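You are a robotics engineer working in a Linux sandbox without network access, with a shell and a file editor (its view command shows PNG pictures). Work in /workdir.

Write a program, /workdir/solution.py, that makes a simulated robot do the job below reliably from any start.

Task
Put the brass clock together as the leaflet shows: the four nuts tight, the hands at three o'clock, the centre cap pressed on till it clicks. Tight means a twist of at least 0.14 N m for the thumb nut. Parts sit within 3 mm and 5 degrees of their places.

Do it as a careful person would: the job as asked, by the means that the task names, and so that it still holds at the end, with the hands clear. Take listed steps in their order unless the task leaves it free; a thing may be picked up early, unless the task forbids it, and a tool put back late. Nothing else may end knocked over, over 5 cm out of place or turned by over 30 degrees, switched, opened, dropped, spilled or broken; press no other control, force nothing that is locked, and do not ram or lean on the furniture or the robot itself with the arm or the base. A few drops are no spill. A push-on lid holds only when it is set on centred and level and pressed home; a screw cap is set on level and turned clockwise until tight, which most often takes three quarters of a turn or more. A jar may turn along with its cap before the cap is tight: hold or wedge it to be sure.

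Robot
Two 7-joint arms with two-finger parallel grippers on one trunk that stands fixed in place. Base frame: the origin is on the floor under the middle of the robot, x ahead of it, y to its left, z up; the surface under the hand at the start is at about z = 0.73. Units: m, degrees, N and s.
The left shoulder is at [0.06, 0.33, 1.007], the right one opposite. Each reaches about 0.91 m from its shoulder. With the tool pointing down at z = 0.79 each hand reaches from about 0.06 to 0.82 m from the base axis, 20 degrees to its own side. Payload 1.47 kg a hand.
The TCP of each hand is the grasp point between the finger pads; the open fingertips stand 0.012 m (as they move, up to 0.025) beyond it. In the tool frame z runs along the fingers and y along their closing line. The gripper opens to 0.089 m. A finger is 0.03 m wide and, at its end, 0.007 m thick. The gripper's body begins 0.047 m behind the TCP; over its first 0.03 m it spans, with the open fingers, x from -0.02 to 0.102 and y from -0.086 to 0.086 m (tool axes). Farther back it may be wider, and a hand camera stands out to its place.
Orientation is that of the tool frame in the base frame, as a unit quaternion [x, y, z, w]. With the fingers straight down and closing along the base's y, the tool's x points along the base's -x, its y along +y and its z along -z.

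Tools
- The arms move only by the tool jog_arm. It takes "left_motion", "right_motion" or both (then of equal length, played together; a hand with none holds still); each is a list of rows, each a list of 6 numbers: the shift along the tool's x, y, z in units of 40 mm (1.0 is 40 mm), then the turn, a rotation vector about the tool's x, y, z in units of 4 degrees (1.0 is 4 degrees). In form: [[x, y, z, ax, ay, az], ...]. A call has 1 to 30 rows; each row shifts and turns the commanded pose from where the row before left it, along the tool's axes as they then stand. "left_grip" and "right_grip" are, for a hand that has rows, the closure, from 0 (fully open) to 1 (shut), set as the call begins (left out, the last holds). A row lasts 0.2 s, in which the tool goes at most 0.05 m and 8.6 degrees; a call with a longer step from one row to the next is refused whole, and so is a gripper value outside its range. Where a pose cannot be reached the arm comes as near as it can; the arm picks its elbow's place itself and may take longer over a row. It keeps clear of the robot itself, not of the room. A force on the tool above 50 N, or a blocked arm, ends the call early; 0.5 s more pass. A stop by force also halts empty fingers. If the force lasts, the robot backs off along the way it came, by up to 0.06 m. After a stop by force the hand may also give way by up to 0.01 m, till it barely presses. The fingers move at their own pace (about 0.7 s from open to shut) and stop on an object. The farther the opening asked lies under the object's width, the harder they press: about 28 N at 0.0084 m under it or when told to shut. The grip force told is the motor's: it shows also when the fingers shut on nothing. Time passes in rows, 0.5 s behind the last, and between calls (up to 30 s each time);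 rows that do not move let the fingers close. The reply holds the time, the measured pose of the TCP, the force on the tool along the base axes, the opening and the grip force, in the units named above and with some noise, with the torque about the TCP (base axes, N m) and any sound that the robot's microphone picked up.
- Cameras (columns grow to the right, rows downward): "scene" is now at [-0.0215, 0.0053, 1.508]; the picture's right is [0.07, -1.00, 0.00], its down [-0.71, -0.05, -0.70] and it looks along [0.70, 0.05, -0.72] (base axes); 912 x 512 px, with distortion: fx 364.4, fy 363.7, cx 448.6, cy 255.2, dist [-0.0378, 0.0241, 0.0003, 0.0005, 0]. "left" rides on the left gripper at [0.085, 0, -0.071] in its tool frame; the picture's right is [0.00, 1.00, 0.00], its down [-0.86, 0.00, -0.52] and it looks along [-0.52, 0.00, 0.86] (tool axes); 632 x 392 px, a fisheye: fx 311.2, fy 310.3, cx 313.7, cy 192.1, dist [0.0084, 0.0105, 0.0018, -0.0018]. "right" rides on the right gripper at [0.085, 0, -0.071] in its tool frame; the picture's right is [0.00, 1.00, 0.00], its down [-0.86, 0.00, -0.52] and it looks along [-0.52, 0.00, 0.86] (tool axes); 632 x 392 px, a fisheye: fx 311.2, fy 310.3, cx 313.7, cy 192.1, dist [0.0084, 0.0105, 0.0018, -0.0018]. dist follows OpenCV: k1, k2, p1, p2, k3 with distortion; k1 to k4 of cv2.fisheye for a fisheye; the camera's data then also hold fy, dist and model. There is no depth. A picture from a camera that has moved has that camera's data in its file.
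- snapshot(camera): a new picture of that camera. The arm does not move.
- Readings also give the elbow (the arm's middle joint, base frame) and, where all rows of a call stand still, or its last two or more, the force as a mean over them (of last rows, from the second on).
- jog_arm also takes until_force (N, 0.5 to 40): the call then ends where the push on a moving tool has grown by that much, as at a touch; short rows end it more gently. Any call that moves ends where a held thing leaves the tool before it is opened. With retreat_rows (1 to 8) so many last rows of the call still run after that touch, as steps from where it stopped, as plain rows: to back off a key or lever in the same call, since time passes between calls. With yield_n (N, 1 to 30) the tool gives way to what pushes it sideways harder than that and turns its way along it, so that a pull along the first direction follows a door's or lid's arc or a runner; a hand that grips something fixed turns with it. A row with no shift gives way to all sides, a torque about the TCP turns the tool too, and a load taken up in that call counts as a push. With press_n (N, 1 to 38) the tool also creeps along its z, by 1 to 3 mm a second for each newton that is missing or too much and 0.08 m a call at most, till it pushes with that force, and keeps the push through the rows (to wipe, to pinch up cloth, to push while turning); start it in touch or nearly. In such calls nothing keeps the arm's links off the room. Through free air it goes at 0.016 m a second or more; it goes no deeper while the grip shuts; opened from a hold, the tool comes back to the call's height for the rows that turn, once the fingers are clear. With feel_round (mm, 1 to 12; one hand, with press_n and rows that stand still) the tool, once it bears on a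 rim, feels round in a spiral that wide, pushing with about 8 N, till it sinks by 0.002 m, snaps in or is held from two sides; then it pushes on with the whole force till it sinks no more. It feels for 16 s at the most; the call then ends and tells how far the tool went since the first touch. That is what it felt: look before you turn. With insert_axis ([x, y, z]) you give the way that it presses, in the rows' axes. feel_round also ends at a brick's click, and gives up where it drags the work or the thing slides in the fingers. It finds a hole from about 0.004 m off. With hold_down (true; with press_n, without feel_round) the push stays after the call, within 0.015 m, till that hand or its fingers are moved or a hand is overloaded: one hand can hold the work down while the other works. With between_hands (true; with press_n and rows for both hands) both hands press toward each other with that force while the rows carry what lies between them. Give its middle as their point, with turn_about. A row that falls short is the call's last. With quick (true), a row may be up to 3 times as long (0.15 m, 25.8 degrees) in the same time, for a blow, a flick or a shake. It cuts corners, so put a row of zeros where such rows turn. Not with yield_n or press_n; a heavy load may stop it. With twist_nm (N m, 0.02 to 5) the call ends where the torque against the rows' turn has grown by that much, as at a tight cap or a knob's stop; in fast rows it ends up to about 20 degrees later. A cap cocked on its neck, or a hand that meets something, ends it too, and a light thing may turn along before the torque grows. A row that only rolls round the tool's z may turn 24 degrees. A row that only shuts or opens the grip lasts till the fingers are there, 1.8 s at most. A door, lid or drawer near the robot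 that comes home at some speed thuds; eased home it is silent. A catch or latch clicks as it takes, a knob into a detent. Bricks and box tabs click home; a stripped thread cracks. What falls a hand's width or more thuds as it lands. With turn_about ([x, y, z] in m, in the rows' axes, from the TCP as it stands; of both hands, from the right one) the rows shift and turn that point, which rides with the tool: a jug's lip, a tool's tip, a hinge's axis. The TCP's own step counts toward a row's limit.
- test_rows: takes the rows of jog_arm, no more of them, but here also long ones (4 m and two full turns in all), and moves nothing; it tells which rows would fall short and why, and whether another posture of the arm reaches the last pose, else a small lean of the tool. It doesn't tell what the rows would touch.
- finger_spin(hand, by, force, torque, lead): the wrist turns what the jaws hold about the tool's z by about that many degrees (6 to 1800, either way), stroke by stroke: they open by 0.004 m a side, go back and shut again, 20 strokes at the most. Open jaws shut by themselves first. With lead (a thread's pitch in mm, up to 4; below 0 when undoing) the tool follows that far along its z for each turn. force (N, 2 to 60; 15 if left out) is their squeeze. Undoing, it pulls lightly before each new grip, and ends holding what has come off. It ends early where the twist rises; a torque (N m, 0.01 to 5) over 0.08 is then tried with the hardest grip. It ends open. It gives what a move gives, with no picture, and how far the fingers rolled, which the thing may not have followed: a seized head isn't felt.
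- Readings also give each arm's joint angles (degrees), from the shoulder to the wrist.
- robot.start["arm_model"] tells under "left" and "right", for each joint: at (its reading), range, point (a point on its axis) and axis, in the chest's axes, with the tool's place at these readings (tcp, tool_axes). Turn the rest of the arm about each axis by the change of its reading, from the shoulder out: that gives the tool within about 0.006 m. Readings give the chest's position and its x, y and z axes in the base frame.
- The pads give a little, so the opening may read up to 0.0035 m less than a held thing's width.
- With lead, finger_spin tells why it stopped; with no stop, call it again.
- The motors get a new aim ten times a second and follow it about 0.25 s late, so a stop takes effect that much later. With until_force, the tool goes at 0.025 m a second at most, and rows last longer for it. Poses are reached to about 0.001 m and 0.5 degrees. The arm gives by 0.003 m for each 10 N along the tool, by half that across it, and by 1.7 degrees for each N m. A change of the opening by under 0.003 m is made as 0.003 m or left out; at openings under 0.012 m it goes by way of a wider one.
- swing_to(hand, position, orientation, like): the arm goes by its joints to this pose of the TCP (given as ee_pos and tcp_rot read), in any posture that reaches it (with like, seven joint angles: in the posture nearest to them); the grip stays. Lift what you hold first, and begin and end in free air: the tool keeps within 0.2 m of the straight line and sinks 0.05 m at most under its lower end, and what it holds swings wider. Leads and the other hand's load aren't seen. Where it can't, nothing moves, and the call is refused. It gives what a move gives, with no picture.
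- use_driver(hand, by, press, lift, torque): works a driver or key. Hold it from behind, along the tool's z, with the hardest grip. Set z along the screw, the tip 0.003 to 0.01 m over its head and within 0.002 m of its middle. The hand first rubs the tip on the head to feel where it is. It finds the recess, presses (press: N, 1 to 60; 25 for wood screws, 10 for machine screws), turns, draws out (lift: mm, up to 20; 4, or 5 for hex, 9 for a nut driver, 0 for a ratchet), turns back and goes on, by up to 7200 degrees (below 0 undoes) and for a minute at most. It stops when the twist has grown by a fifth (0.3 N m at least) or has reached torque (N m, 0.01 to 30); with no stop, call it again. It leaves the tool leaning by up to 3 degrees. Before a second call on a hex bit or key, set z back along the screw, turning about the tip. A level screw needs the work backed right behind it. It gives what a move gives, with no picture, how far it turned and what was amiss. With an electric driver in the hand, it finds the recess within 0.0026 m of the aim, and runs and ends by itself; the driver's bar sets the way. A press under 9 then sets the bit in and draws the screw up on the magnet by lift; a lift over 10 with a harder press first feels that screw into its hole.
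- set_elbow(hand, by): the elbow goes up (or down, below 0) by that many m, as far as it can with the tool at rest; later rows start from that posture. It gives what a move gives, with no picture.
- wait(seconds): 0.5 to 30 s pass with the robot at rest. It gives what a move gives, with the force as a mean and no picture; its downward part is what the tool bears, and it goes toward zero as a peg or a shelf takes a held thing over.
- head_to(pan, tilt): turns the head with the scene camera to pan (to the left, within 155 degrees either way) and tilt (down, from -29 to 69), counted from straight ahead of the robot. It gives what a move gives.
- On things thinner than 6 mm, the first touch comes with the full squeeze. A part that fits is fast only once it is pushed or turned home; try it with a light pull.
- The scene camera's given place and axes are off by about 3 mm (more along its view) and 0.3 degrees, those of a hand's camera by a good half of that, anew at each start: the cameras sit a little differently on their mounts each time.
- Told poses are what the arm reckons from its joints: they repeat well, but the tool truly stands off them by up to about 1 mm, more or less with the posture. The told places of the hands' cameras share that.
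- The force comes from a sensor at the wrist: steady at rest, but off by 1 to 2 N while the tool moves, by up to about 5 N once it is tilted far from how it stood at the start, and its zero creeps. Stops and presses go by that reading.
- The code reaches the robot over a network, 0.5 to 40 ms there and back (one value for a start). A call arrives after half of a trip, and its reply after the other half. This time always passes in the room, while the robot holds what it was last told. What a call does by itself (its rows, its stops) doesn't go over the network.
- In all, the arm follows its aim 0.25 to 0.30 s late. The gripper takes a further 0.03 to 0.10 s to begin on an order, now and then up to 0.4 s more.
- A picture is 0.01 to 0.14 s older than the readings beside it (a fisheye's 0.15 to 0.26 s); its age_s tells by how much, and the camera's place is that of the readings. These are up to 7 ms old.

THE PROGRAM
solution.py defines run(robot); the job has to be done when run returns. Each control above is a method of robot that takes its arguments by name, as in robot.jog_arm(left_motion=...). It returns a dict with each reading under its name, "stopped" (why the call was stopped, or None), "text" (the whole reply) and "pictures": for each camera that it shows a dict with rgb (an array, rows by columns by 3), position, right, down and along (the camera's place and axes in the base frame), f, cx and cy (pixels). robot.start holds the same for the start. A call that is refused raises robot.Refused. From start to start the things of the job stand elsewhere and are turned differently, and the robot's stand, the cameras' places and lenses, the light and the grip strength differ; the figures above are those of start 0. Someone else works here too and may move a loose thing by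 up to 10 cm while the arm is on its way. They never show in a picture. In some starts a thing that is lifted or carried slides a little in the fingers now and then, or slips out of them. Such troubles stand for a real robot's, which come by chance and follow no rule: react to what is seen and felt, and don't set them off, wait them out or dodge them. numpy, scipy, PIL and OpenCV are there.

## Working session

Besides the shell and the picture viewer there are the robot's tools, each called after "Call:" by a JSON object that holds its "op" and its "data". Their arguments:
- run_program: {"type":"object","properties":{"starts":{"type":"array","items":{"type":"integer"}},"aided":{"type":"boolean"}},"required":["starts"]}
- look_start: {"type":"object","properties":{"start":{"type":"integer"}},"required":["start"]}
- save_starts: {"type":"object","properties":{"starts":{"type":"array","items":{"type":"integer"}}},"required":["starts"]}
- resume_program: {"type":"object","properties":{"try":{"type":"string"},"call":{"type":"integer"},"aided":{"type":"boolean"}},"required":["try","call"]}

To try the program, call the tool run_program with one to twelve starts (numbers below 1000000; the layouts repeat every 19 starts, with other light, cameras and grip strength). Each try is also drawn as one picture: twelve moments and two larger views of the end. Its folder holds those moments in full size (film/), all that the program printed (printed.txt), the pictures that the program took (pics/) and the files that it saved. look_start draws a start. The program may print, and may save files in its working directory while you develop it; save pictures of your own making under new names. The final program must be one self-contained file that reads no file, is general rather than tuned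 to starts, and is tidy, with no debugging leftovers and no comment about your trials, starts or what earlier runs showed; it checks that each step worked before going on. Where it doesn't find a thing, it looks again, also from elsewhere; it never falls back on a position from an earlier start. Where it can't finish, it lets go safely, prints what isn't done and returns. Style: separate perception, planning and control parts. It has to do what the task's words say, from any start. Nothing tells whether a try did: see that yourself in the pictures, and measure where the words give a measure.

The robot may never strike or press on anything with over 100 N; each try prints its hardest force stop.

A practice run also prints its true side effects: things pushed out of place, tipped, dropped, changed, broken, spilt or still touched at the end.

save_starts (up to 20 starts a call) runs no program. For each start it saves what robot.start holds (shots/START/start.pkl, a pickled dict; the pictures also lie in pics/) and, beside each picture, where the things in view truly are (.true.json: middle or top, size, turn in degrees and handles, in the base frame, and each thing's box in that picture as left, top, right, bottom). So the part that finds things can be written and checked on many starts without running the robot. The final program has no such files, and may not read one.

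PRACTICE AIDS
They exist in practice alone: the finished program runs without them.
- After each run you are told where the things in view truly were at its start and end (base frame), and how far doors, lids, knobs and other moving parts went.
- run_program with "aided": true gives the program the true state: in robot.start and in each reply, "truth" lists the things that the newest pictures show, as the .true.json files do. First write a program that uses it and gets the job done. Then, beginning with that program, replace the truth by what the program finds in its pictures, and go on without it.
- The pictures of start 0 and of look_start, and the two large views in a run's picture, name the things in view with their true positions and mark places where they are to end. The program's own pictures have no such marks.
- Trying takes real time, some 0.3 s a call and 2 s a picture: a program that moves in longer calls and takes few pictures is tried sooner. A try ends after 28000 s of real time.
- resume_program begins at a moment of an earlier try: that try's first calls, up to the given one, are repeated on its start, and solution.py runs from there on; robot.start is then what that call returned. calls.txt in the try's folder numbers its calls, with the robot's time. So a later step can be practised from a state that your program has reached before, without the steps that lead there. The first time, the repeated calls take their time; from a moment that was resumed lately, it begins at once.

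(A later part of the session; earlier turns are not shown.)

```bash
cd /workdir; ls dev dev/src; wc -l dev/src/*.py; ls runs | tail -20; sed -n 130,260p runs/034_start205/notes.txt | cut -c1-200
```

```text
dev:
base.py
build.py
cal19.pkl
cal9.pkl
cal9b.pkl
devaid.py
drops.pkl
e1.py
e2.py
e3.py
e4.py
e5.py
e6.py
ed.py
final_030.py
fp9.pkl
geo.py
kin.py
leaf.py
lib.py
lint.py
meas.py
src
src_016
src_019
src_020
src_021
src_022
src_023
src_025
src_028
src_029
src_030
src_031
src_032
v.py
x1.py
x2.py
x3.py
x4.py
x_drop.py
x_drop2.py
x_drop3.py
x_drop4.py
x_flip.py

dev/src:
a_geometry.py
b_shapes.py
c_kit.py
d_perception.py
e_planning.py
f_control.py
g_job.py
   145 dev/src/a_geometry.py
   199 dev/src/b_shapes.py
   289 dev/src/c_kit.py
   488 dev/src/d_perception.py
   335 dev/src/e_planning.py
   301 dev/src/f_control.py
   611 dev/src/g_job.py
  2368 total
028_start110
028_start111
029_start109
030_start200
030_start201
030_start202
030_start203
030_start204
030_start205
030_start206
030_start207
030_start208
030_start209
031_start3
031_start8
032_start205
032_start207
032_start208
033_start17
034_start205
c1097 v225 SETBACK what the right hand held has slipped out
c1099 v225 LOST nut 4 (638.29 -114.73 770.95 yaw -144.77 tilt 0.1)
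c1119 v230 find nut 4 (702.00 -171.97 730.00 yaw -0.00) s0.93 n75 (638.29 -114.73 744.00 yaw 0.00) s0.00 n0 (563.32 -72.24 744.00 yaw -0.00) s0.21 n73 was (638.29 -114.73 730.00 yaw -144.77)
c1122 v230   SWUNG right [-3.50 -6.60 -0.50 118.40 0.10 68.20 -4.00] (500.30 -360.60 1001.70 yaw 0.00 tilt 180.0)
c1123 v230   SWUNG right [31.90 51.10 -46.40 44.90 34.40 93.70 57.20] (706.30 -177.30 1002.50 yaw 0.00 tilt 180.0)
c1132 v233   examined nut 4 (704.33 -172.19 743.32 yaw 173.39 tilt 178.7) s0.91 n323 middle [704.23 -172.09 736.97] heading 137
c1141 v236   examined nut 4 (704.21 -172.14 743.00 yaw -23.83 tilt 179.2) s0.88 n324 middle [704.13 -172.16 736.65] heading -172
c1141 v236   found nut 4 (704.21 -172.14 743.00 yaw -23.83 tilt 179.2)
c1144 v237 take nut 4 right yaw 8 lean -5 (704.23 -172.01 743.02 yaw -25.09 tilt 179.2) s0.92 n107 [0.02 0.13 0.02]
c1152 v238   gripped w 22.0 off [-0.14 -0.14 0.23] F [-1.00 -1.10 1.20] (704.53 -171.81 743.06 yaw -25.37 tilt 179.2) s0.70 n87 moved [0.30 0.21 0.06]
c1152 v238   in hand [-10.24 -0.10 24.21] plan [-10.79 -0.00 24.49]
c1152 v238 park (718.67 -255.80 744.04 yaw 45.47 tilt 110.6)
c1152 v238   carry [16.00 16.00 16.00 17.00 18.00 18.00 19.00 20.00 21.00 22.00 22.00 23.00 23.00 23.00 24.00 24.00 24.00 24.00 24.00 24.00 24.00 24.00 24.00 24.00 24.00 25.00 26.00 26.00 26.00]
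c1156 v238   set down [-0.16 -0.19 0.56] [-1.10 -1.00 1.40] lean 65 (718.67 -255.80 744.04 yaw 45.47 tilt 110.6)
c1160 v238 SETBACK the nut 4 is not where it was
c1178 v242 find nut 4 (711.92 -266.55 730.00 yaw -0.00) s0.97 n74 (718.67 -255.80 744.00 yaw 0.00) s0.00 n0 (606.67 -317.36 744.00 yaw -0.00) s0.49 n73 was (718.67 -255.80 744.04 yaw 45.47 tilt 110.6)
c1187 v245   examined nut 4 (712.09 -266.33 729.56 yaw 179.80 tilt 1.1) s0.87 n240 middle [712.07 -266.21 735.91] heading 101
c1196 v248   examined nut 4 (711.95 -265.68 729.71 yaw 19.87 tilt 2.0) s0.85 n241 middle [711.95 -265.90 736.05] heading -91
c1196 v248   found nut 4 (711.95 -265.68 730.00 yaw 19.87)
c1199 v249 take nut 4 right yaw 5 lean 0 (712.10 -266.15 730.04 yaw 19.87) s0.88 n73 [0.14 -0.48 0.04]
c1207 v250   gripped w 21.5 off [0.15 -0.31 -0.24] F [-0.90 -1.30 0.90] (712.21 -265.71 730.03 yaw 19.87) s1.00 n65 moved [0.11 0.45 0.03]
c1207 v250   in hand [0.04 -0.11 21.42] plan [0.00 -0.00 21.20]
c1207 v250   carry [16.00 16.00 16.00 16.00 30.00 36.00 41.00 41.00 41.00 41.00 41.00 47.00 67.00 83.00 88.00 88.00 88.00 89.00]
c1211 v251   hold 0.88 unmoved 0.86 ref 1.00 65 [-0.04 -0.00 -0.04] [0.05 -0.07 0.00]
c1211 v251   clock (615.80 36.20 745.39 yaw -7.70) s0.76 n444 [-0.29 0.01 -0.61]
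c1215 v252   hold 0.97 unmoved 0.97 ref 1.00 65 [-0.10 -0.00 -0.08] [0.06 0.08 0.00]
c1215 v252   clock (615.85 36.22 745.37 yaw -7.69) s0.74 n435 [0.05 0.03 -0.63]
c1219 v252   sink 3.00 [-0.03 0.36 5.98] F [-0.40 -0.20 -0.20]
c1222 v252   thread  True [-0.01 0.58 -0.10] [-0.60 -0.50 0.90] 138.00
c1225 v252   spin 3.20 [-1.10 -1.00 1.10] 121.20 32.50 ['head pan, tilt: [0.2, 47.1]', 'fingers rolled: 1080.0', 'strokes: 7']
c1226 v252   spin 1.60 [-1.30 -1.00 0.70] 22.90 32.50 ['fingers rolled: 783.0', 'strokes: 7', 'stopped: the twist at the wrist rose to the torque asked for']
c1233 v253   clock (615.50 35.84 745.78 yaw -7.79) s0.78 n409 [-0.35 -0.39 -0.22]
c1233 v253   seated 0.92 74 (0.32 0.48 -0.30 yaw -0.00)
c1233 v253 == done screw on nut 4 t=2734
c1236 v254 take dial right yaw 18 lean 30 (875.80 -310.74 729.65 yaw 2.89) s0.98 n370 [-2.31 1.07 -0.35]
c1244 v255   gripped w 17.1 off [0.34 -1.15 0.14] F [-1.20 -1.30 0.90] (875.62 -310.35 730.01 yaw 2.86) s0.91 n255 moved [-0.18 0.39 0.01]
c1244 v255   in hand [-10.91 43.85 22.58] plan [-10.50 43.20 22.62]
c1252 v256 DROP dial (25.43 -24.78 106.01 yaw 0.85 tilt 3.1) [([623.0, 20.0, 788.0], -94.0, 1)]
c1252 v256 SETBACK dropped for the test
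c1254 v256 LOST dial (637.64 7.84 851.33 yaw -6.72 tilt 2.9)
c1274 v261 find dial (635.89 136.13 730.00 yaw -103.52) s0.14 n370 (637.64 7.84 744.00 yaw 0.00) s0.00 n0 (603.94 -90.25 744.00 yaw 68.61) s0.12 n370 was (637.64 7.84 730.00 yaw -6.72)
c1283 v264   examined dial (623.05 19.07 812.79 yaw -3.74 tilt 179.5) s0.69 n838 middle [623.06 19.14 804.04] heading 78
c1292 v267   examined dial (623.22 19.34 779.59 yaw -136.84 tilt 0.5) s0.91 n599 middle [623.18 19.27 788.33] heading -123
c1292 v267   numerals 0.09
c1292 v267   found dial (623.22 19.34 795.00 yaw -4.09)
c1295 v268 take dial left yaw -34 lean 0 (623.59 19.13 795.00 yaw -4.31) s0.20 n360 [0.37 -0.21 0.00]
c1295 v268 SETBACK the dial is not where it was
c1313 v272 find dial (634.45 138.37 730.00 yaw 141.87) s0.14 n370 (637.64 7.84 744.00 yaw 0.00) s0.00 n0 (600.73 -110.74 744.00 yaw -107.18) s0.09 n370 was (623.22 19.34 795.00 yaw -4.09)
c1322 v275   examined dial (623.06 19.33 779.50 yaw -25.87 tilt 0.5) s0.88 n597 middle [623.06 19.24 788.25] heading -93
c1331 v278   examined dial (623.18 19.32 779.55 yaw -33.92 tilt 0.6) s0.94 n600 middle [623.17 19.23 788.30] heading -97
c1331 v278   numerals 0.09
c1331 v278   found dial (623.18 19.32 795.00 yaw -4.67)
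c1336 v279 take dial right yaw 25 lean 0 (623.15 19.66 794.94 yaw -4.71) s0.20 n360 [-0.03 0.34 -0.06]
c1336 v279 SETBACK the dial is not where it was
c1356 v283 find dial (1025.35 -146.01 730.00 yaw 144.36) s0.35 n100 (614.45 246.36 744.00 yaw 37.32) s0.16 n370 (599.46 -277.11 744.00 yaw -44.64) s0.15 n370 was (623.18 19.32 795.00 yaw -4.67)
c1367 v286   examined dial (623.24 19.15 779.10 yaw -0.23 tilt 0.3) s0.79 n392 middle [623.24 19.10 787.85] heading -91
c1378 v289   examined dial (623.06 19.34 779.33 yaw -27.68 tilt 0.8) s0.93 n602 middle [623.09 19.22 788.08] heading -76
c1378 v289   numerals 0.10
c1378 v289   found dial (623.06 19.34 795.00 yaw -4.43)
c1383 v290 take dial right yaw 26 lean 0 (623.02 19.43 795.05 yaw -4.29) s0.19 n361 [-0.04 0.08 0.05]
c1383 v290 SETBACK the dial is not where it was
c1403 v294 find dial (705.65 -138.79 730.00 yaw -133.07) s0.08 n370 (611.34 244.81 744.00 yaw 156.87) s0.20 n370 (596.72 -277.77 744.00 yaw -134.72) s0.14 n370 was (623.06 19.34 795.00 yaw -4.43)
c1414 v297   examined dial (619.74 11.14 790.00 yaw 1.04 tilt 10.0) s0.36 n414 middle [621.19 10.73 798.61] heading -16
c1425 v300   examined dial (622.87 19.44 779.96 yaw -111.48 tilt 2.1) s0.85 n594 middle [623.04 19.17 788.71] heading -58
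c1425 v300   numerals 0.08
c1425 v300   found dial (622.87 19.44 795.00 yaw -4.23)
c1430 v301 take dial right yaw 26 lean 0 (623.04 19.54 795.00 yaw -4.50) s0.20 n363 [0.17 0.10 0.00]
c1430 v301 SETBACK the dial is not where it was
c1430 v301 GAVE UP
c1437 v302 take hour wheel left yaw -8 lean 18 (602.57 259.22 744.04 yaw -22.51) s0.88 n99 [-0.03 -2.00 0.04]
c1445 v303   gripped w 11.9 off [0.75 -0.10 -0.11] F [1.20 1.20 -0.80] (602.78 259.67 743.98 yaw -22.51) s0.89 n44 moved [0.21 0.46 -0.02]
c1445 v303   in hand [-7.87 -0.28 23.04] plan [-7.23 0.00 22.88]
c1453 v304 DROP hour wheel (-3.64 13.93 106.07 yaw -71.16 tilt 2.4) [([617.0, 58.0, 807.0], -175.0, 114)]
c1453 v304 SETBACK dropped for the test
c1454 v304 LOST hour wheel (613.90 50.35 851.97 yaw -79.00 tilt 2.3)
c1473 v309 find hour wheel (559.65 -33.87 730.00 yaw -0.00) s0.49 n109 (613.90 50.35 744.00 yaw 0.00) s0.00 n0 (647.43 -76.95 744.00 yaw 0.00) s0.26 n109 was (613.90 50.35 730.00 yaw -79.00)
c1482 v312   examined hour wheel (657.60 13.90 808.41 yaw 154.21 tilt 111.7) s0.32 n226 middle [650.96 16.92 805.51] heading 156
c1491 v315   examined hour wheel (645.39 20.59 806.83 yaw 46.76 tilt 99.6) s0.37 n219 middle [650.81 26.12 805.53] heading 46
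c1491 v315 SETBACK the hour wheel is not where it was
c1509 v319 find hour wheel (560.06 -35.78 730.00 yaw 0.00) s0.41 n109 (613.90 50.35 744.00 yaw 0.00) s0.00 n0 (647.25 -76.74 744.00 yaw 0.00) s0.26 n109 was (613.90 50.35 730.00 yaw -79.00)
c1518 v322   examined hour wheel (517.76 -46.76 743.81 yaw 0.82 tilt 113.5) s0.40 n175 middle [524.96 -46.67 740.68] heading 1
c1529 v325   examined hour wheel (555.94 -69.79 745.92 yaw 177.08 tilt 104.1) s0.25 n293 middle [548.34 -69.37 744.01] heading 177
c1529 v325 SETBACK the hour wheel is not where it was
c1549 v329 find hour wheel (559.85 -35.32 730.00 yaw 0.00) s0.44 n109 (695.96 183.69 744.00 yaw 0.00) s0.28 n108 (647.67 -77.02 744.00 yaw 0.00) s0.26 n109 was (613.90 50.35 730.00 yaw -79.00)
c1560 v332   examined hour wheel (548.02 -162.01 746.29 yaw 176.45 tilt 117.1) s0.54 n181 middle [541.04 -161.72 742.71] heading 178
c1566 v333   SWUNG right [-4.30 -6.60 0.40 118.50 0.00 68.20 -3.70] (499.80 -360.10 1001.50 yaw 0.00 tilt 180.0)
c1567 v333   SWUNG right [-23.80 9.90 47.40 102.80 -8.00 70.60 -63.60] (541.40 -154.80 1001.60 yaw 0.00 tilt 180.0)
c1573 v335   examined hour wheel (516.10 -179.82 746.00 yaw -1.16 tilt 109.7) s0.32 n314 middle [523.49 -179.94 743.35] heading -1
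c1573 v335 SETBACK the hour wheel is not where it was
c1593 v339 find hour wheel (560.58 -36.19 730.00 yaw 0.00) s0.40 n109 (695.11 183.85 744.00 yaw -0.00) s0.28 n109 (647.37 -76.68 744.00 yaw 0.00) s0.28 n109 was (613.90 50.35 730.00 yaw -79.00)
c1604 v342   examined hour wheel (623.49 38.20 808.80 yaw -11.98 tilt 84.6) s0.45 n154 middle [631.17 36.73 809.54] heading -11
c1615 v345   examined hour wheel (617.37 52.01 809.70 yaw -97.26 tilt 77.9) s0.35 n234 middle [616.52 44.38 811.35] heading -96
c1615 v345 SETBACK the hour wheel is not where it was
c1615 v345 GAVE UP
c1622 v346 take hour hand right yaw -3 lean 12 (594.13 -267.16 744.03 yaw -3.04) s0.96 n83 [-0.44 -0.21 0.03]
c1630 v347   gripped w 13.9 off [-0.34 -0.61 -0.61] F [-0.80 -1.20 1.20] (594.17 -266.60 744.00 yaw -3.47) s0.84 n76 moved [0.04 0.56 -0.00]
c1630 v347   in hand [-6.93 0.08 24.39] plan [-7.30 0.00 23.76]
c1638 v348 DROP hour hand (2.33 -34.80 88.86 yaw -79.22 tilt 2.1) [([573.0, 6.0, 750.0], 121.0, 0)]
c1638 v348 SETBACK dropped for the test
c1640 v348 LOST hour hand (613.04 0.96 834.86 yaw -86.94 tilt 1.9)
c1662 v353 find hour hand (515.79 -51.59 730.00 yaw -93.93) s0.42 n81 (613.04 0.96 744.00 yaw 0.00) s0.00 n0 (555.21 -61.09 744.00 yaw -90.74) s0.49 n81 was (613.04 0.96 730.00 yaw -86.94)
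c1671 v356   examined hour hand (648.62 101.21 751.72 yaw 174.26 tilt 100.1) s0.47 n189 middle [648.08 97.56 751.06] heading -98
c1680 v359   examined hour hand (639.76 71.26 801.10 yaw -37.76 tilt 90.5) s0.42 n162 middle [641.99 74.27 801.06] heading 53
c1680 v359 SETBACK the hour hand is not where it was
c1698 v363 find hour hand (669.59 -108.52 730.00 yaw 85.27) s0.30 n83 (613.04 0.96 744.00 yaw 0.00) s0.00 n0 (555.11 -60.62 744.00 yaw -91.38) s0.41 n81 was (613.04 0.96 730.00 yaw -86.94)
c1707 v366   examined hour hand (645.61 101.30 752.16 yaw 178.84 tilt 100.1) s0.51 n178 middle [645.07 97.65 751.50] heading -98
c1716 v369   examined hour hand (636.05 73.02 799.97 yaw -173.35 tilt 102.0) s0.35 n207 middle [636.18 76.68 799.20] heading 88
c1716 v369 SETBACK the hour hand is not where it was
c1734 v373 find hour hand (515.98 -445.68 730.00 yaw -92.29) s0.35 n77 (645.16 451.25 744.00 yaw -124.08) s0.40 n83 (543.77 -318.33 744.00 yaw 95.20) s0.45 n83 was (613.04 0.96 730.00 yaw -86.94)
c1745 v376   examined hour hand (545.14 -206.57 735.41 yaw -92.35 tilt 114.9) s0.61 n165 middle [541.74 -206.60 733.83] heading -179
c1751 v377   SWUNG right [-3.70 -6.60 -0.10 118.50 -0.10 68.20 -3.70] (499.80 -359.70 1001.80 yaw 0.00 tilt 180.0)
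c1752 v377   SWUNG right [-22.30 5.90 39.20 105.60 -3.90 69.90 -66.20] (542.60 -199.30 1001.80 yaw 0.00 tilt 180.0)
c1758 v379   examined hour hand (546.26 -228.06 736.47 yaw 84.96 tilt 92.1) s0.49 n203 middle [542.53 -227.67 736.33] heading 174
c1758 v379 SETBACK the hour hand is not where it was
c1778 v383 find hour hand (997.00 -189.93 730.00 yaw 103.90) s0.59 n83 (646.08 453.95 744.00 yaw -120.02) s0.48 n83 (626.20 -63.27 744.00 yaw 177.53) s0.45 n83 was (613.04 0.96 730.00 yaw -86.94)
c1789 v386   examined hour hand (768.37 -196.04 736.19 yaw 111.80 tilt 56.0) s0.52 n239 middle [771.46 -195.77 738.29] heading 5
c1798 v389   examined hour hand (772.58 -202.65 735.02 yaw -6.55 tilt 87.8) s0.42 n276 middle [772.62 -198.90 735.17] heading 89
c1798 v389 SETBACK the hour hand is not where it was
c1798 v389 GAVE UP
c1805 v390 take minute hand right yaw -3 lean -0 (592.07 -307.92 744.02 yaw -2.98) s0.95 n109 [-0.46 -0.02 0.02]
c1813 v391   gripped w 13.9 off [0.03 0.25 0.03] F [-0.60 -0.80 1.50] (591.89 -307.93 743.98 yaw -3.01) s0.72 n103 moved [-0.18 -0.00 -0.02]
c1813 v391   in hand [-0.18 -0.10 22.19] plan [0.00 0.00 22.20]
c1815 v391 SETBACK what the right hand held has slipped out
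c1817 v391 LOST minute hand (591.78 -306.96 770.91 yaw -3.03)
c1837 v396 find minute hand (546.03 -334.48 730.00 yaw 91.59) s0.50 n109 (592.07 -307.92 744.00 yaw 0.00) s0.00 n0 (592.37 -307.30 744.00 yaw 33.98) s0.90 n105 was (592.07 -307.92 744.00 yaw -2.98)
c1846 v398   SWUNG right [-4.20 -6.70 0.30 118.50 0.00 68.20 -3.80] (499.90 -360.10 1001.90 yaw 0.00 tilt 180.0)
c1847 v398   SWUNG right [41.30 -37.20 -39.10 150.80 -46.90 30.20 34.10] (490.40 -311.70 1001.90 yaw -177.56 tilt 145.0)
c1850 v399   examined minute hand (592.37 -307.08 743.17 yaw 34.01 tilt 1.4) s0.96 n311 middle [592.28 -307.07 746.92] heading 178
c1859 v402   examined minute hand (592.30 -307.08 743.37 yaw 33.93 tilt 1.2) s0.94 n312 middle [592.26 -307.15 747.12] heading -118
c1859 v402   found minute hand (592.30 -307.08 744.00 yaw 33.93)
c1862 v403 take minute hand right yaw 34 lean 0 (592.31 -306.99 744.01 yaw 34.07) s0.95 n102 [0.01 0.09 0.01]
```

```bash
cd /workdir; cat dev/src/d_perception.py
```

```text
# =============================================================================
# Perception
# =============================================================================

BENCH_MIDDLE, BENCH_RADIUS = np.array([700.0, 20.0]), 560.0
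HOLE_CONTRAST, NUMERAL_CONTRAST = 0.1, 0.015          # the least by which these marks stand out where they are


def told_pose(picture):
    axes = Rotation.from_matrix(np.c_[picture["right"], picture["down"], picture["along"]]).as_matrix()
    return frame(axes, 1000 * np.array(picture["position"]))


class View:
    """A hand camera's picture.  `mount` is the camera's told pose on the tool; `fix` corrects it."""

    def __init__(self, picture, tool, mount, fix, opening):
        self.tool, self.told, self.fix, self.opening = tool, tool @ mount, fix, opening
        self.rgb, self.load = picture["rgb"], None
        self.focal = np.array([picture["f"], picture["fy"]])
        self.middle = np.array([picture["cx"], picture["cy"]])
        self.distortion = np.r_[np.array(picture["dist"])[::-1], 1.0]
        self.boxes = gripper_boxes(opening)[:12]
        self.smooth = cv2.GaussianBlur(self.rgb.astype(np.float32), (0, 0), 0.6)
        self.smooth *= 110 / max(np.percentile(self.smooth[::4, ::4].mean(2), 75), 20)
        red, green, blue = cv2.split(np.log(self.smooth + 12))
        self.cues = cv2.merge([(red + green + blue) / 3, 1.5 * (red - green), red - blue])

    @property
    def pose(self):
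        return self.told @ self.fix

    @property
    def eye(self):
        return self.pose[:3, 3]

    def shadeless(self):
        """The view with its gleams and shadows toned down."""
        view, colours = copy(self), self.smooth + 12
        view.smooth = colours * (122 / colours.mean(2, keepdims=True)) ** 0.6
        view.cues, view.load = self.cues * np.float32([0.4, 1, 1]), None
        return view

    def project(self, points):
        local = apply(inverse(self.pose), points)
        off_axis = np.maximum(norm(local[..., :2]), 1e-9)
        angle = np.arctan2(off_axis, local[..., 2])
        scale = angle * np.polyval(self.distortion, angle ** 2) / off_axis
        return local[..., :2] * scale[..., None] * self.focal + self.middle

    def shows(self, points, margin=0.8):
        """Which points lie in the picture and not behind the hand's own fingers."""
        pixels = self.project(points)
        inside = np.all((pixels > 5) & (pixels < np.array(self.rgb.shape[1::-1]) - 6), axis=-1)
        inside &= norm(pixels - self.middle) < 325
        eye = apply(inverse(self.tool), self.eye)
        span = apply(inverse(self.tool), points) - eye
        span = np.where(np.abs(span) < 1e-6, 1e-6, span)
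        for low, high in self.boxes:
            first, second = (low - margin - eye) / span, (high + margin - eye) / span
            enter, leave = np.minimum(first, second).max(-1), np.maximum(first, second).min(-1)
            inside &= (enter > leave) | (enter > 1)
        return inside


def sample(image, pixels):
    pixels = pixels.astype(np.float32)
    return cv2.remap(image, pixels[..., 0], pixels[..., 1], cv2.INTER_CUBIC, borderMode=cv2.BORDER_REPLICATE)


def visible_edges(view, shape, pose, others=()):
    """The shape's edges that the view shows, past the fingers and the other (shape, pose) pairs."""
    edges = shape.edges(apply(inverse(pose), view.eye)).placed(pose)
    edges = edges.only(view.shows(edges.points))
    if view.load is not None and view.load[0] is not shape:
        others = [*others, (view.load[0], view.tool @ view.load[1])]
    for other, other_pose in others:
        back = inverse(other_pose)
        edges = edges.only(~other.hides(apply(back, edges.points), apply(back, view.eye), 1.2))
    return edges


@dataclass
class Matches:
    """For each model point: its edge's normal in the picture and how far along it a real edge lies."""
    pixels: np.ndarray
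    normal: np.ndarray
    offset: np.ndarray
    strength: np.ndarray
    found: np.ndarray


def match_edges(view, edges, reach):
    pixels = view.project(edges.points)
    along = view.project(edges.points + 0.1 * edges.along) - pixels
    along /= np.maximum(norm(along), 1e-9)[:, None]
    normal = np.c_[along[:, 1], -along[:, 0]]
    if not len(pixels):
        return Matches(pixels, normal, np.zeros(0), np.zeros(0), np.zeros(0, bool))
    steps = np.arange(-reach - 2, reach + 2.01, 0.25)
    line = pixels[:, None] + steps[:, None] * normal[:, None]
    profile = sum(sample(view.smooth, line + side * along[:, None]) for side in (-0.9, 0, 0.9)) / 3
    change = norm(profile[:, 9:-3] - profile[:, 3:-9])
    gold = profile[..., 0] + profile[..., 1] - profile[..., 2]
    ridge = 2 * gold[:, 6:-6] - gold[:, :-12] - gold[:, 12:]
    response, steps = np.where(edges.kind[:, None] == STEP, change, edges.kind[:, None] * ridge), steps[6:-6]
    before, peak, after = response[:, :-2], response[:, 1:-1], response[:, 2:]
    nearness = np.exp(-0.5 * (steps[1:-1] / (0.7 * reach)) ** 2)
    merit = np.where((peak >= before) & (peak > after), np.sqrt(np.maximum(peak, 0)) * nearness, 0)
    pick = np.arange(len(pixels)), merit.argmax(1)
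    bend = np.minimum(before[pick] - 2 * peak[pick] + after[pick], -1e-6)
    offset = steps[1:-1][pick[1]] + 0.125 * np.clip((before[pick] - after[pick]) / bend, -1, 1)
    return Matches(pixels, normal, offset, peak[pick], (merit[pick] > 0) & (peak[pick] > 7))


@dataclass
class Fit:
    """A pose, the share of the model's visible edges that the pictures bear out, and their number."""
    pose: np.ndarray
    support: float
    count: int


def support_of(shape, pose, views, others=()):
    matches = [match_edges(view, visible_edges(view, shape, pose, others), 2.0) for view in views]
    good = np.concatenate([m.found & (np.abs(m.offset) < 0.9) for m in matches])
    return Fit(pose, float(good.sum() / max(len(good), 25)), len(good))


def edge_weights(matches, reach):
    return (matches.found * np.clip(matches.strength / 30, 0.2, 1)
            / (1 + (matches.offset / (0.6 * reach - 0.4)) ** 2) ** 2)


def refine(shape, pose, views, freedom, others=(), about=None, reaches=(4, 2.5, 1.5)):
    """Fits the shape's edges to the views.

    `freedom` tells how far (three shifts, three turns, in the frame `about`)
    the true pose is likely to lie from the given one.
    """
    prior = squared_up(pose)
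    about = prior if about is None else squared_up(about)
    step, stiffness = np.zeros(6), np.diag(1 / np.maximum(freedom, 1e-3) ** 2)
    for reach in reaches:
        pose, seen = nudged(prior, step, about), []
        probes = [nudged(prior, step + probe, about) for probe in 0.01 * np.eye(6)]
        for view in views:
            own = visible_edges(view, shape, pose, others).placed(inverse(pose))
            pixels = view.project(apply(pose, own.points))
            seen.append((view, own,
                         np.stack([view.project(apply(probe, own.points)) - pixels for probe in probes], 1) / 0.01))
        for _ in range(5):
            normal_matrix, pull = stiffness.copy(), -stiffness @ step
            for view, own, motion in seen:
                matches = match_edges(view, own.placed(nudged(prior, step, about)), reach)
                slopes, weights = np.sum(motion * matches.normal[:, None], 2), edge_weights(matches, reach) / 0.7 ** 2
                normal_matrix += slopes.T @ (weights[:, None] * slopes)
                pull += slopes.T @ (weights * matches.offset)
            change = np.linalg.solve(normal_matrix, pull)
            step = step + change
            if np.abs(change).max() < 0.015 * reach:
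                break
    return support_of(shape, nudged(prior, step, about), views, others)


def direction_map(views, centre, z, ticks):
    """The pictures' edges as they would lie on a level plane: doubled direction, strength up to 1."""
    points = np.stack(np.meshgrid(centre[0] + ticks, centre[1] + ticks, [z], indexing="ij"), -1)[:, :, 0]
    cell = ticks[1] - ticks[0]
    total, weights = np.zeros(points.shape[:2], np.complex64), np.full(points.shape[:2], 1e-9, np.float32)
    for view in views:
        distance = norm(points[::4, ::4] - view.eye)
        weight = view.shows(points[::4, ::4], 2.0) * (200 / distance) ** 4
        if not weight.any():
            continue
        blur = max(0.5, 0.5 * cell * view.focal[0] / distance.min())
        cues = sample(cv2.GaussianBlur(view.cues, (0, 0), blur), view.project(points))
        cues = cv2.GaussianBlur(cues, (0, 0), 0.7)
        slope = np.gradient(cues, axis=0) + 1j * np.gradient(cues, axis=1)
        direction = (slope * slope).sum(2)
        weight = cv2.resize(weight.astype(np.float32), total.shape)
        total += weight * direction / (np.abs(direction) + 0.035 ** 2)
        weights += weight
    return total / weights


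def search(shape, stances, views, centre, span, cell, allowed=None, layer=1.0):
    """Slides the shape over the pictures in each of the stances, which are poses about `centre`.

    Gives the best pose for each, with its score from 0 to 1; the highest first.
    """
    eye = min((view.eye for view in views), key=lambda eye: norm(eye - centre))
    radius = int(max(norm(apply(stance, shape.cloud)[:, :2]).max() for stance in stances) / cell) + 3
    half = int(span / cell) + 1
    size = cv2.getOptimalDFTSize(2 * (radius + half) + 1)
    ticks = (np.arange(size) - radius - half) * cell
    shifts = np.stack(np.meshgrid(*[ticks[radius:radius + 2 * half + 1]] * 2, [0.0], indexing="ij"), -1)[:, :, 0]
    barred = norm(shifts) > span + cell
    if allowed is not None:
        barred |= ~allowed(centre + shifts)
    if barred.all():
        return [(upright(*centre), -1.0)]
    spectra, found = {}, []
    for pose in (shifted(stance, centre) for stance in stances):
        edges = shape.edges(apply(inverse(pose), eye)).placed(pose)
        edges = edges.only((np.abs(edges.along[:, 2]) < 0.97) & (edges.kind == STEP))
        cells = np.round((edges.points[:, :2] - centre[:2]) / cell).astype(int) + radius
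        wanted = np.exp(2j * np.angle(np.cross(edges.along, eye - edges.points) @ [1, 1j, 0]))
        levels, total = layer * np.round(edges.points[:, 2] / layer), 0
        for level in np.unique(levels):
            if level not in spectra:
                spectra[level] = fft.fft2(direction_map(views, centre, level, ticks))
            stencil = np.zeros((size, size), np.complex64)
            np.add.at(stencil, tuple(cells[levels == level].T), wanted[levels == level])
            total = total + spectra[level] * np.conj(fft.fft2(stencil))
        scores = np.where(barred, -1, fft.ifft2(total).real[:2 * half + 1, :2 * half + 1] / len(levels))
        peak = np.unravel_index(scores.argmax(), scores.shape)
        found.append((shifted(pose, shifts[peak]), float(scores[peak])))
    return sorted(found, key=lambda entry: -entry[1])


def calibrate(views, thing):
    """The correction of the camera's told pose that makes several views of one level thing agree."""
    def unpack(values):
        return frame(turn(values[3:6]), values[:3]), upright(*values[6:8], thing.pose[2, 3], values[8])

    def errors(values):
        fix, pose = unpack(values)
        misses = [values[:3] / 2.0, values[3:6] / 0.2]
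        for view, own, matches in seen:
            view.fix = fix
            moved = np.sum((view.project(apply(pose, own)) - matches.pixels) * matches.normal, 1)
            misses.append((moved - matches.offset) * np.sqrt(edge_weights(matches, reach)) / 0.7)
        return np.concatenate(misses)

    poses = [refine(thing.shape, sight(thing, view, 15).pose, [view], [3, 3, 3, 0.3, 0.3, 1]).pose for view in views]
    values = np.r_[np.zeros(6), poses[0][:2, 3], yaw_of(poses[0])]
    for reach in (2, 2, 1.5, 1.5):
        seen = []
        for view, pose in zip(views, poses):
            edges = visible_edges(view, thing.shape, pose)
            seen.append((view, apply(inverse(pose), edges.points), match_edges(view, edges, reach)))
        values = least_squares(errors, values, max_nfev=6).x
        fix, pose = unpack(values)
        poses = [pose] * len(views)
        for view in views:
            view.fix = fix
    return fix, [support_of(thing.shape, pose, [view]) for view in views]


def best_turn(view, cue, pose, marks):
    """The turn of the pose about its axis that lays the marks where the cue is highest, and how it stands out."""
    poses = [pose @ upright(0, 0, 0, yaw) for yaw in np.arange(0, 360, 0.75)]
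    points = np.array([apply(turned, marks) for turned in poses])
    seen = view.shows(points)
    scores = (sample(cue, view.project(points)) * seen).sum(1) / (seen.sum(1) + 1)
    return poses[scores.argmax()], float(scores.max() - np.median(scores))


def read_dial(view, pose):
    """The dial's pose, turned till its numerals lie on the dark strokes in the picture, and how clear they are."""
    darkness = np.clip(cv2.morphologyEx(view.cues[..., 0], cv2.MORPH_BLACKHAT, np.ones((5, 5))), 0, 0.5)
    strokes = DIAL.edges(1e4 * UP)
    return best_turn(view, darkness, pose, strokes.points[strokes.kind == DARK_LINE])


def level_freedom(thing, height=0.7):
    return np.array([4, 4, height, 0, 0, 4 * thing.keyed])


def sight(thing, view, span, others=()):
    """Looks in one close view for a thing near where it is thought to be."""
    expected = thing.pose
    if thing.fallen:
        return refine(thing.shape.lying, expected, [view.shadeless()], [2, 2, 0.2, 0.2, 0.2, 3], others,
                      upright(*thing.shape.middle(expected)), (3, 2, 1.5))
    unmoved = refine(thing.shape, expected, [view], level_freedom(thing, 0.3), others)
    cell = max(0.5, span / 60, thing.shape.radius / 90)
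    yaws = [yaw_of(expected)]
    if thing.keyed and thing.shape is not DIAL:
        step = np.degrees(1.5 * cell / thing.shape.radius)
        yaws = yaws + np.arange(-1, 1.001, 1 / np.ceil(min(span, 60) / step)) * min(span, 60)
    pose, _ = search(thing.shape, [upright(0, 0, 0, yaw) for yaw in yaws], [view], expected[:3, 3], span, cell)[0]
    if thing.shape is DIAL:
        pose, _ = read_dial(view, refine(DIAL, pose, [view], [4, 4, 0.3, 0, 0, 0], others).pose)
    moved = refine(thing.shape, pose, [view], level_freedom(thing, 0.3), others)
    return moved if moved.support > unmoved.support + 0.05 else unmoved


def sight_turn(part, view, others):
    """Measures the turn of a part that sits on its pin."""
    fits = [refine(part.shape, part.pose @ upright(0, 0, 0, yaw), [view], [0.4, 0.4, 0.4, 0, 0, 4], others,
                   reaches=(3, 1.5))
            for yaw in sorted(range(-48, 49, 4), key=abs)]
    return max(fits, key=lambda fit: round(fit.support, 1))


def sight_in_jaws(part, view):
    """The pose of a held part, which may have slid down, swung between the pads or turned on its own axis."""
    def fit_from(aside, sunk, swing, twist=0):
        start = nudged(expected @ upright(0, 0, 0, twist), [aside, 0, -sunk, 0, swing, 0], pads)
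        return refine(part.shape, start, [view], [1.5 if wide else 0.3, 0.3, 2, 0.5, 3, part.keyed], about=pads,
                      reaches=(3, 1.5))

    def change_of(fit):
        return inverse(pads) @ fit.pose @ inverse(expected) @ pads

    def merit(fit):
        change = change_of(fit)
        return (fit.support - abs(change[0, 3]) / 40 - abs(change[2, 3]) / 200
                - norm(turn_vector(change) / [150, 150, 500]))

    pads, expected = upright(*apply(view.tool, [0, 0, 18]), bearing(view.tool[:3, 0])), view.tool @ part.place
    wide = part.shape.radius > 52
    fits = [fit_from(0, 0, 0)]
    if fits[0].support < 0.85 * part.clarity:
        fits += [fit_from(*start) for start in product((0, -4, 4) if wide else (0,), range(-3, 16, 3), (0, -8, 8))]
        if part.handle is not None:
            fits += [fit_from(0, sunk, 0, twist) for sunk in (0, 3) for twist in range(-40, 41, 5)]
    best, unmoved = max(fits, key=merit), support_of(part.shape, expected, [view])
    change = change_of(best)
    note("  hold", "%.2f" % best.support, "unmoved %.2f ref %.2f" % (unmoved.support, part.clarity), best.count, change[:3, 3], turn_vector(change))  #dev
    slid = norm(change[:3, 3]) > 1.3 or norm(turn_vector(change)) * min(part.shape.radius + part.shape.top, 90) > 120
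    return best if slid and best.support > unmoved.support + 0.1 else unmoved


def sight_on_seat(part, view, others):
    """Measures how a part sits that has been set on its pin: its height above all."""
    fits = [refine(part.shape, shifted(part.pose, rise * UP), [view], [0.3, 0.3, 3, 0, 0, 4 * part.keyed], others)
            for rise in (0, *part.gates)]
    return max(fits, key=lambda fit: fit.support + 0.1 * (fit is fits[0]))


def locate(thing, riders, views, centre, span, allowed):
    """Looks for a loose thing, at any turn, on the level of `centre` and within `span` of it."""
    cell = 3.0 if thing.shape.radius > 52 else 1.0
    by_outline = thing.keyed and thing.shape is not DIAL
    yaws = np.arange(-180, 180, np.degrees(1.7 * cell / thing.shape.radius)) if by_outline else [0.0]
    pose, score = search(thing.shape, [upright(0, 0, 0, yaw) for yaw in yaws], views, centre, span, cell, allowed)[0]
    if score <= 0:
        return Fit(pose, 0.0, 0)
    cloud = apply(pose, thing.shape.cloud)
    view = max(views, key=lambda view: view.shows(cloud).mean() / norm(view.eye - pose[:3, 3]))
    if thing.shape is DIAL:
        pose, _ = read_dial(view, refine(DIAL, pose, [view], [4, 4, 0.3, 0, 0, 0]).pose)
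    best, best_merit = None, -1.0
    for yaw in (0, 90, 180, 270) if by_outline else (0,):
        turned = pose @ upright(0, 0, 0, yaw)
        others = [(rider.shape, turned @ rider.place) for rider in riders]
        fit = refine(thing.shape, turned, [view], level_freedom(thing, 0.3), others, reaches=(6, 3, 2))
        loads = [refine(rider.shape, fit.pose @ rider.place, [view], [1.5, 1.5, 0, 0, 0, 0], reaches=(2.5,)).support
                 for rider in riders]
        merit = fit.support + sum(loads) / max(len(loads), 1)
        if merit > best_merit:
            best, best_merit = fit, merit
    return best


def refine_fallen(part, pose, views, others, reaches=(3, 2, 1.5)):
    about = pose @ upright(0, 0, part.shape.top / 2)
    return refine(part.shape.lying, pose, views, [3, 3, 3, 8, 8, 15 * part.keyed], others, about, reaches)


def locate_fallen(part, views, centre, span, allowed, others):
    """Looks for a part that lies at any tilt on the level of `centre`, within `span` of it.  Gives the likely fits."""
    by_outline, cell = part.keyed and part.shape is not DIAL, 3.0 if part.shape is DIAL else 1.5
    tilts = part.shape.stable_tilts() if by_outline else [turn([0, tilt, 0]) for tilt in range(0, 181, 15)]
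    stances = [part.shape.resting(turn(yaw * UP) @ tilt) for tilt in tilts
               for yaw in range(0, 360, 10 if by_outline or not part.flat else 20)]
    kinds, fits = Counter(), []
    for pose, score in search(part.shape.lying, stances, views, centre, span, cell, allowed, 2 * cell):
        kind = (*np.round(part.shape.middle(pose)[:2] / 25), round(tilt_of(pose) / 15))
        kinds[kind] += 1
        if kinds[kind] <= 2 and len(fits) < 30 and score > 0:
            fits.append(refine_fallen(part, pose, views, others, (5, 3, 2, 1.5)))
    return [fit for fit in fits if tilt_of(fit.pose) < 160 or part.flat]


def likeliest_fallen(bench, part, fits, views, others):
    """The best of the fits, once the first few have been tried again from round about."""
    def merit(fit):
        off_level = max(0.0, abs(bench.depth_of(part.shape, fit.pose) - 0.5) - 1.5)
        return fit.support * min(1.0, 2 * fit.count / most) - off_level / 30 + 0.03 * (tilt_of(fit.pose) < 8)

    most = max(1, *(fit.count for fit in fits))
    leaders = [fit.pose for fit in sorted(fits, key=merit)[-3:]]
    starts = [shifted(pose, 2.5 * heading(angle)) for pose in leaders for angle in range(0, 360, 60)]
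    starts += [part.shape.turned_over(pose) for pose in leaders if part.flat]
    return max(fits + [refine_fallen(part, start, views, others) for start in starts], key=merit)


def hole_contrast(pose, views):
    """How much darker the cap's underside would be in its middle than round it; None where no view shows that side."""
    points = apply(pose, np.r_[circle(0, 0, 0, 0.9)[0], circle(0, 0, 0, 4.2)[0]])
    contrasts, weights = [], []
    for view in views:
        facing = (pose[:3, 3] - view.eye) @ pose[:3, 2] / norm(pose[:3, 3] - view.eye)
        if facing > 0.2 and view.shows(points).all():
            light = sample(view.cues[..., 0], view.project(points)[None])[0]
            contrasts.append(np.percentile(light[14:], 25) - light[:14].min())
            weights.append(facing ** 2)
    return np.average(contrasts, weights=weights) if weights else None


def right_way_round(part, pose, views, others):
    """Tells the ends of a fallen part apart where their outlines are alike, and gives its pose by that."""
    poses = [pose, part.shape.turned_over(pose)]
    if part.shape is PILLAR and tilt_of(pose) > 60:
        # It falls away from its foot.
        return min(pose, pose @ frame(turn([0, 180, 0]), PILLAR.top * UP), key=partial(gap, part.misses[0]))
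    if part.shape is CAP:
        note("  holes", *[hole_contrast(pose, views) for pose in poses])  #dev
        return max(poses, key=lambda pose: hole_contrast(pose, views) or HOLE_CONTRAST)
    if part.shape is DIAL:
        view = max(views, key=lambda view: view.shows(apply(pose, DIAL.cloud)).mean())
        face_down, face_up = sorted(poses, key=lambda pose: (view.eye - pose[:3, 3]) @ pose[:3, 2])
        face_up, clearness = read_dial(view, face_up)
        note("  numerals", clearness)  #dev
        if clearness > NUMERAL_CONTRAST:
            return face_up
        feet = [(*foot, z) for foot in DIAL_FEET for z in (0, 3, 6, 9, 12)]
        return refine_fallen(part, best_turn(view, view.cues[..., 2], face_down, feet)[0], views, others).pose
    return pose


class TableTop:
    """The table as the views show it, by its tint."""
    CELL = 4.0

    def __init__(self, views):
        ticks = np.arange(-BENCH_RADIUS, BENCH_RADIUS, self.CELL)
        points = np.stack(np.meshgrid(BENCH_MIDDLE[0] + ticks, BENCH_MIDDLE[1] + ticks, [TABLE_Z],
                                      indexing="ij"), -1)[:, :, 0]
        middle = norm((points[..., :2] - BENCH_MIDDLE) / [170, 500]) < 1
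        bare = np.zeros(middle.shape, np.uint8)
        for view in views:
            seen = view.shows(points, 3.0)
            redness = sample(cv2.GaussianBlur(view.cues[..., 1], (0, 0), 1.5), view.project(points))
            green, wood = np.percentile(redness[seen & middle], [25, 85])
            bare |= seen & (redness < green + 0.28 * (wood - green))
        bare = cv2.morphologyEx(bare, cv2.MORPH_OPEN, np.ones((3, 3)))
        outline = max(cv2.findContours(bare, cv2.RETR_EXTERNAL, cv2.CHAIN_APPROX_SIMPLE)[0], key=cv2.contourArea)
        top = cv2.fillConvexPoly(np.zeros_like(bare), cv2.convexHull(outline), 1)
        self.maps = [cv2.distanceTransform(np.pad(area, 1), cv2.DIST_L2, 5)[1:-1, 1:-1] * self.CELL
                     for area in (top, top & bare, top & ~bare)]

    def look_up(self, which, points):
        cells = np.round((points[..., :2] - BENCH_MIDDLE + BENCH_RADIUS) / self.CELL).astype(int)
        cells = np.clip(cells, 0, len(self.maps[which]) - 1)
        return self.maps[which][cells[..., 0], cells[..., 1]]

    def from_edge(self, points):
        """How far the points lie inside the table's edge."""
        return self.look_up(0, points)

    def room(self, points):
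        """How far round the points the table is bare."""
        return self.look_up(1, points)

    def cover(self, points):
        """How far round the points the table is covered."""
        return self.look_up(2, points)


def free_places(table, sought, taken, tray=None):
    """A test for the points, on the table or on a tray, where the thing sought may stand clear of the points taken."""
    covered = cKDTree(np.concatenate([np.zeros((1, 2)), *taken]))

    def allowed(points):
        if tray is None:
            free = (table.from_edge(points) > 4) & (table.cover(points) >= sought.core)
        else:
            free = tray.shape.solids[0].figure(apply(inverse(tray.pose), points)) < 0
        free[free] = covered.query(points[free][:, :2], distance_upper_bound=8)[0] > 7
        return free
    return allowed


def landing_places(bench, part, level):
    """A test for the points on that level where a part may have come down."""
    others = [other for other in bench.parts if other is not part]
    if level > bench.clock.pose[2, 3] + 1:
        others.append(bench.clock)
    points = np.concatenate([other.cloud for other in others])
    free = free_places(bench.table, part, [points[points[:, 2] > level + 2, :2]])
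    return lambda points: free(points) & (bench.level_at(points) == level)
```

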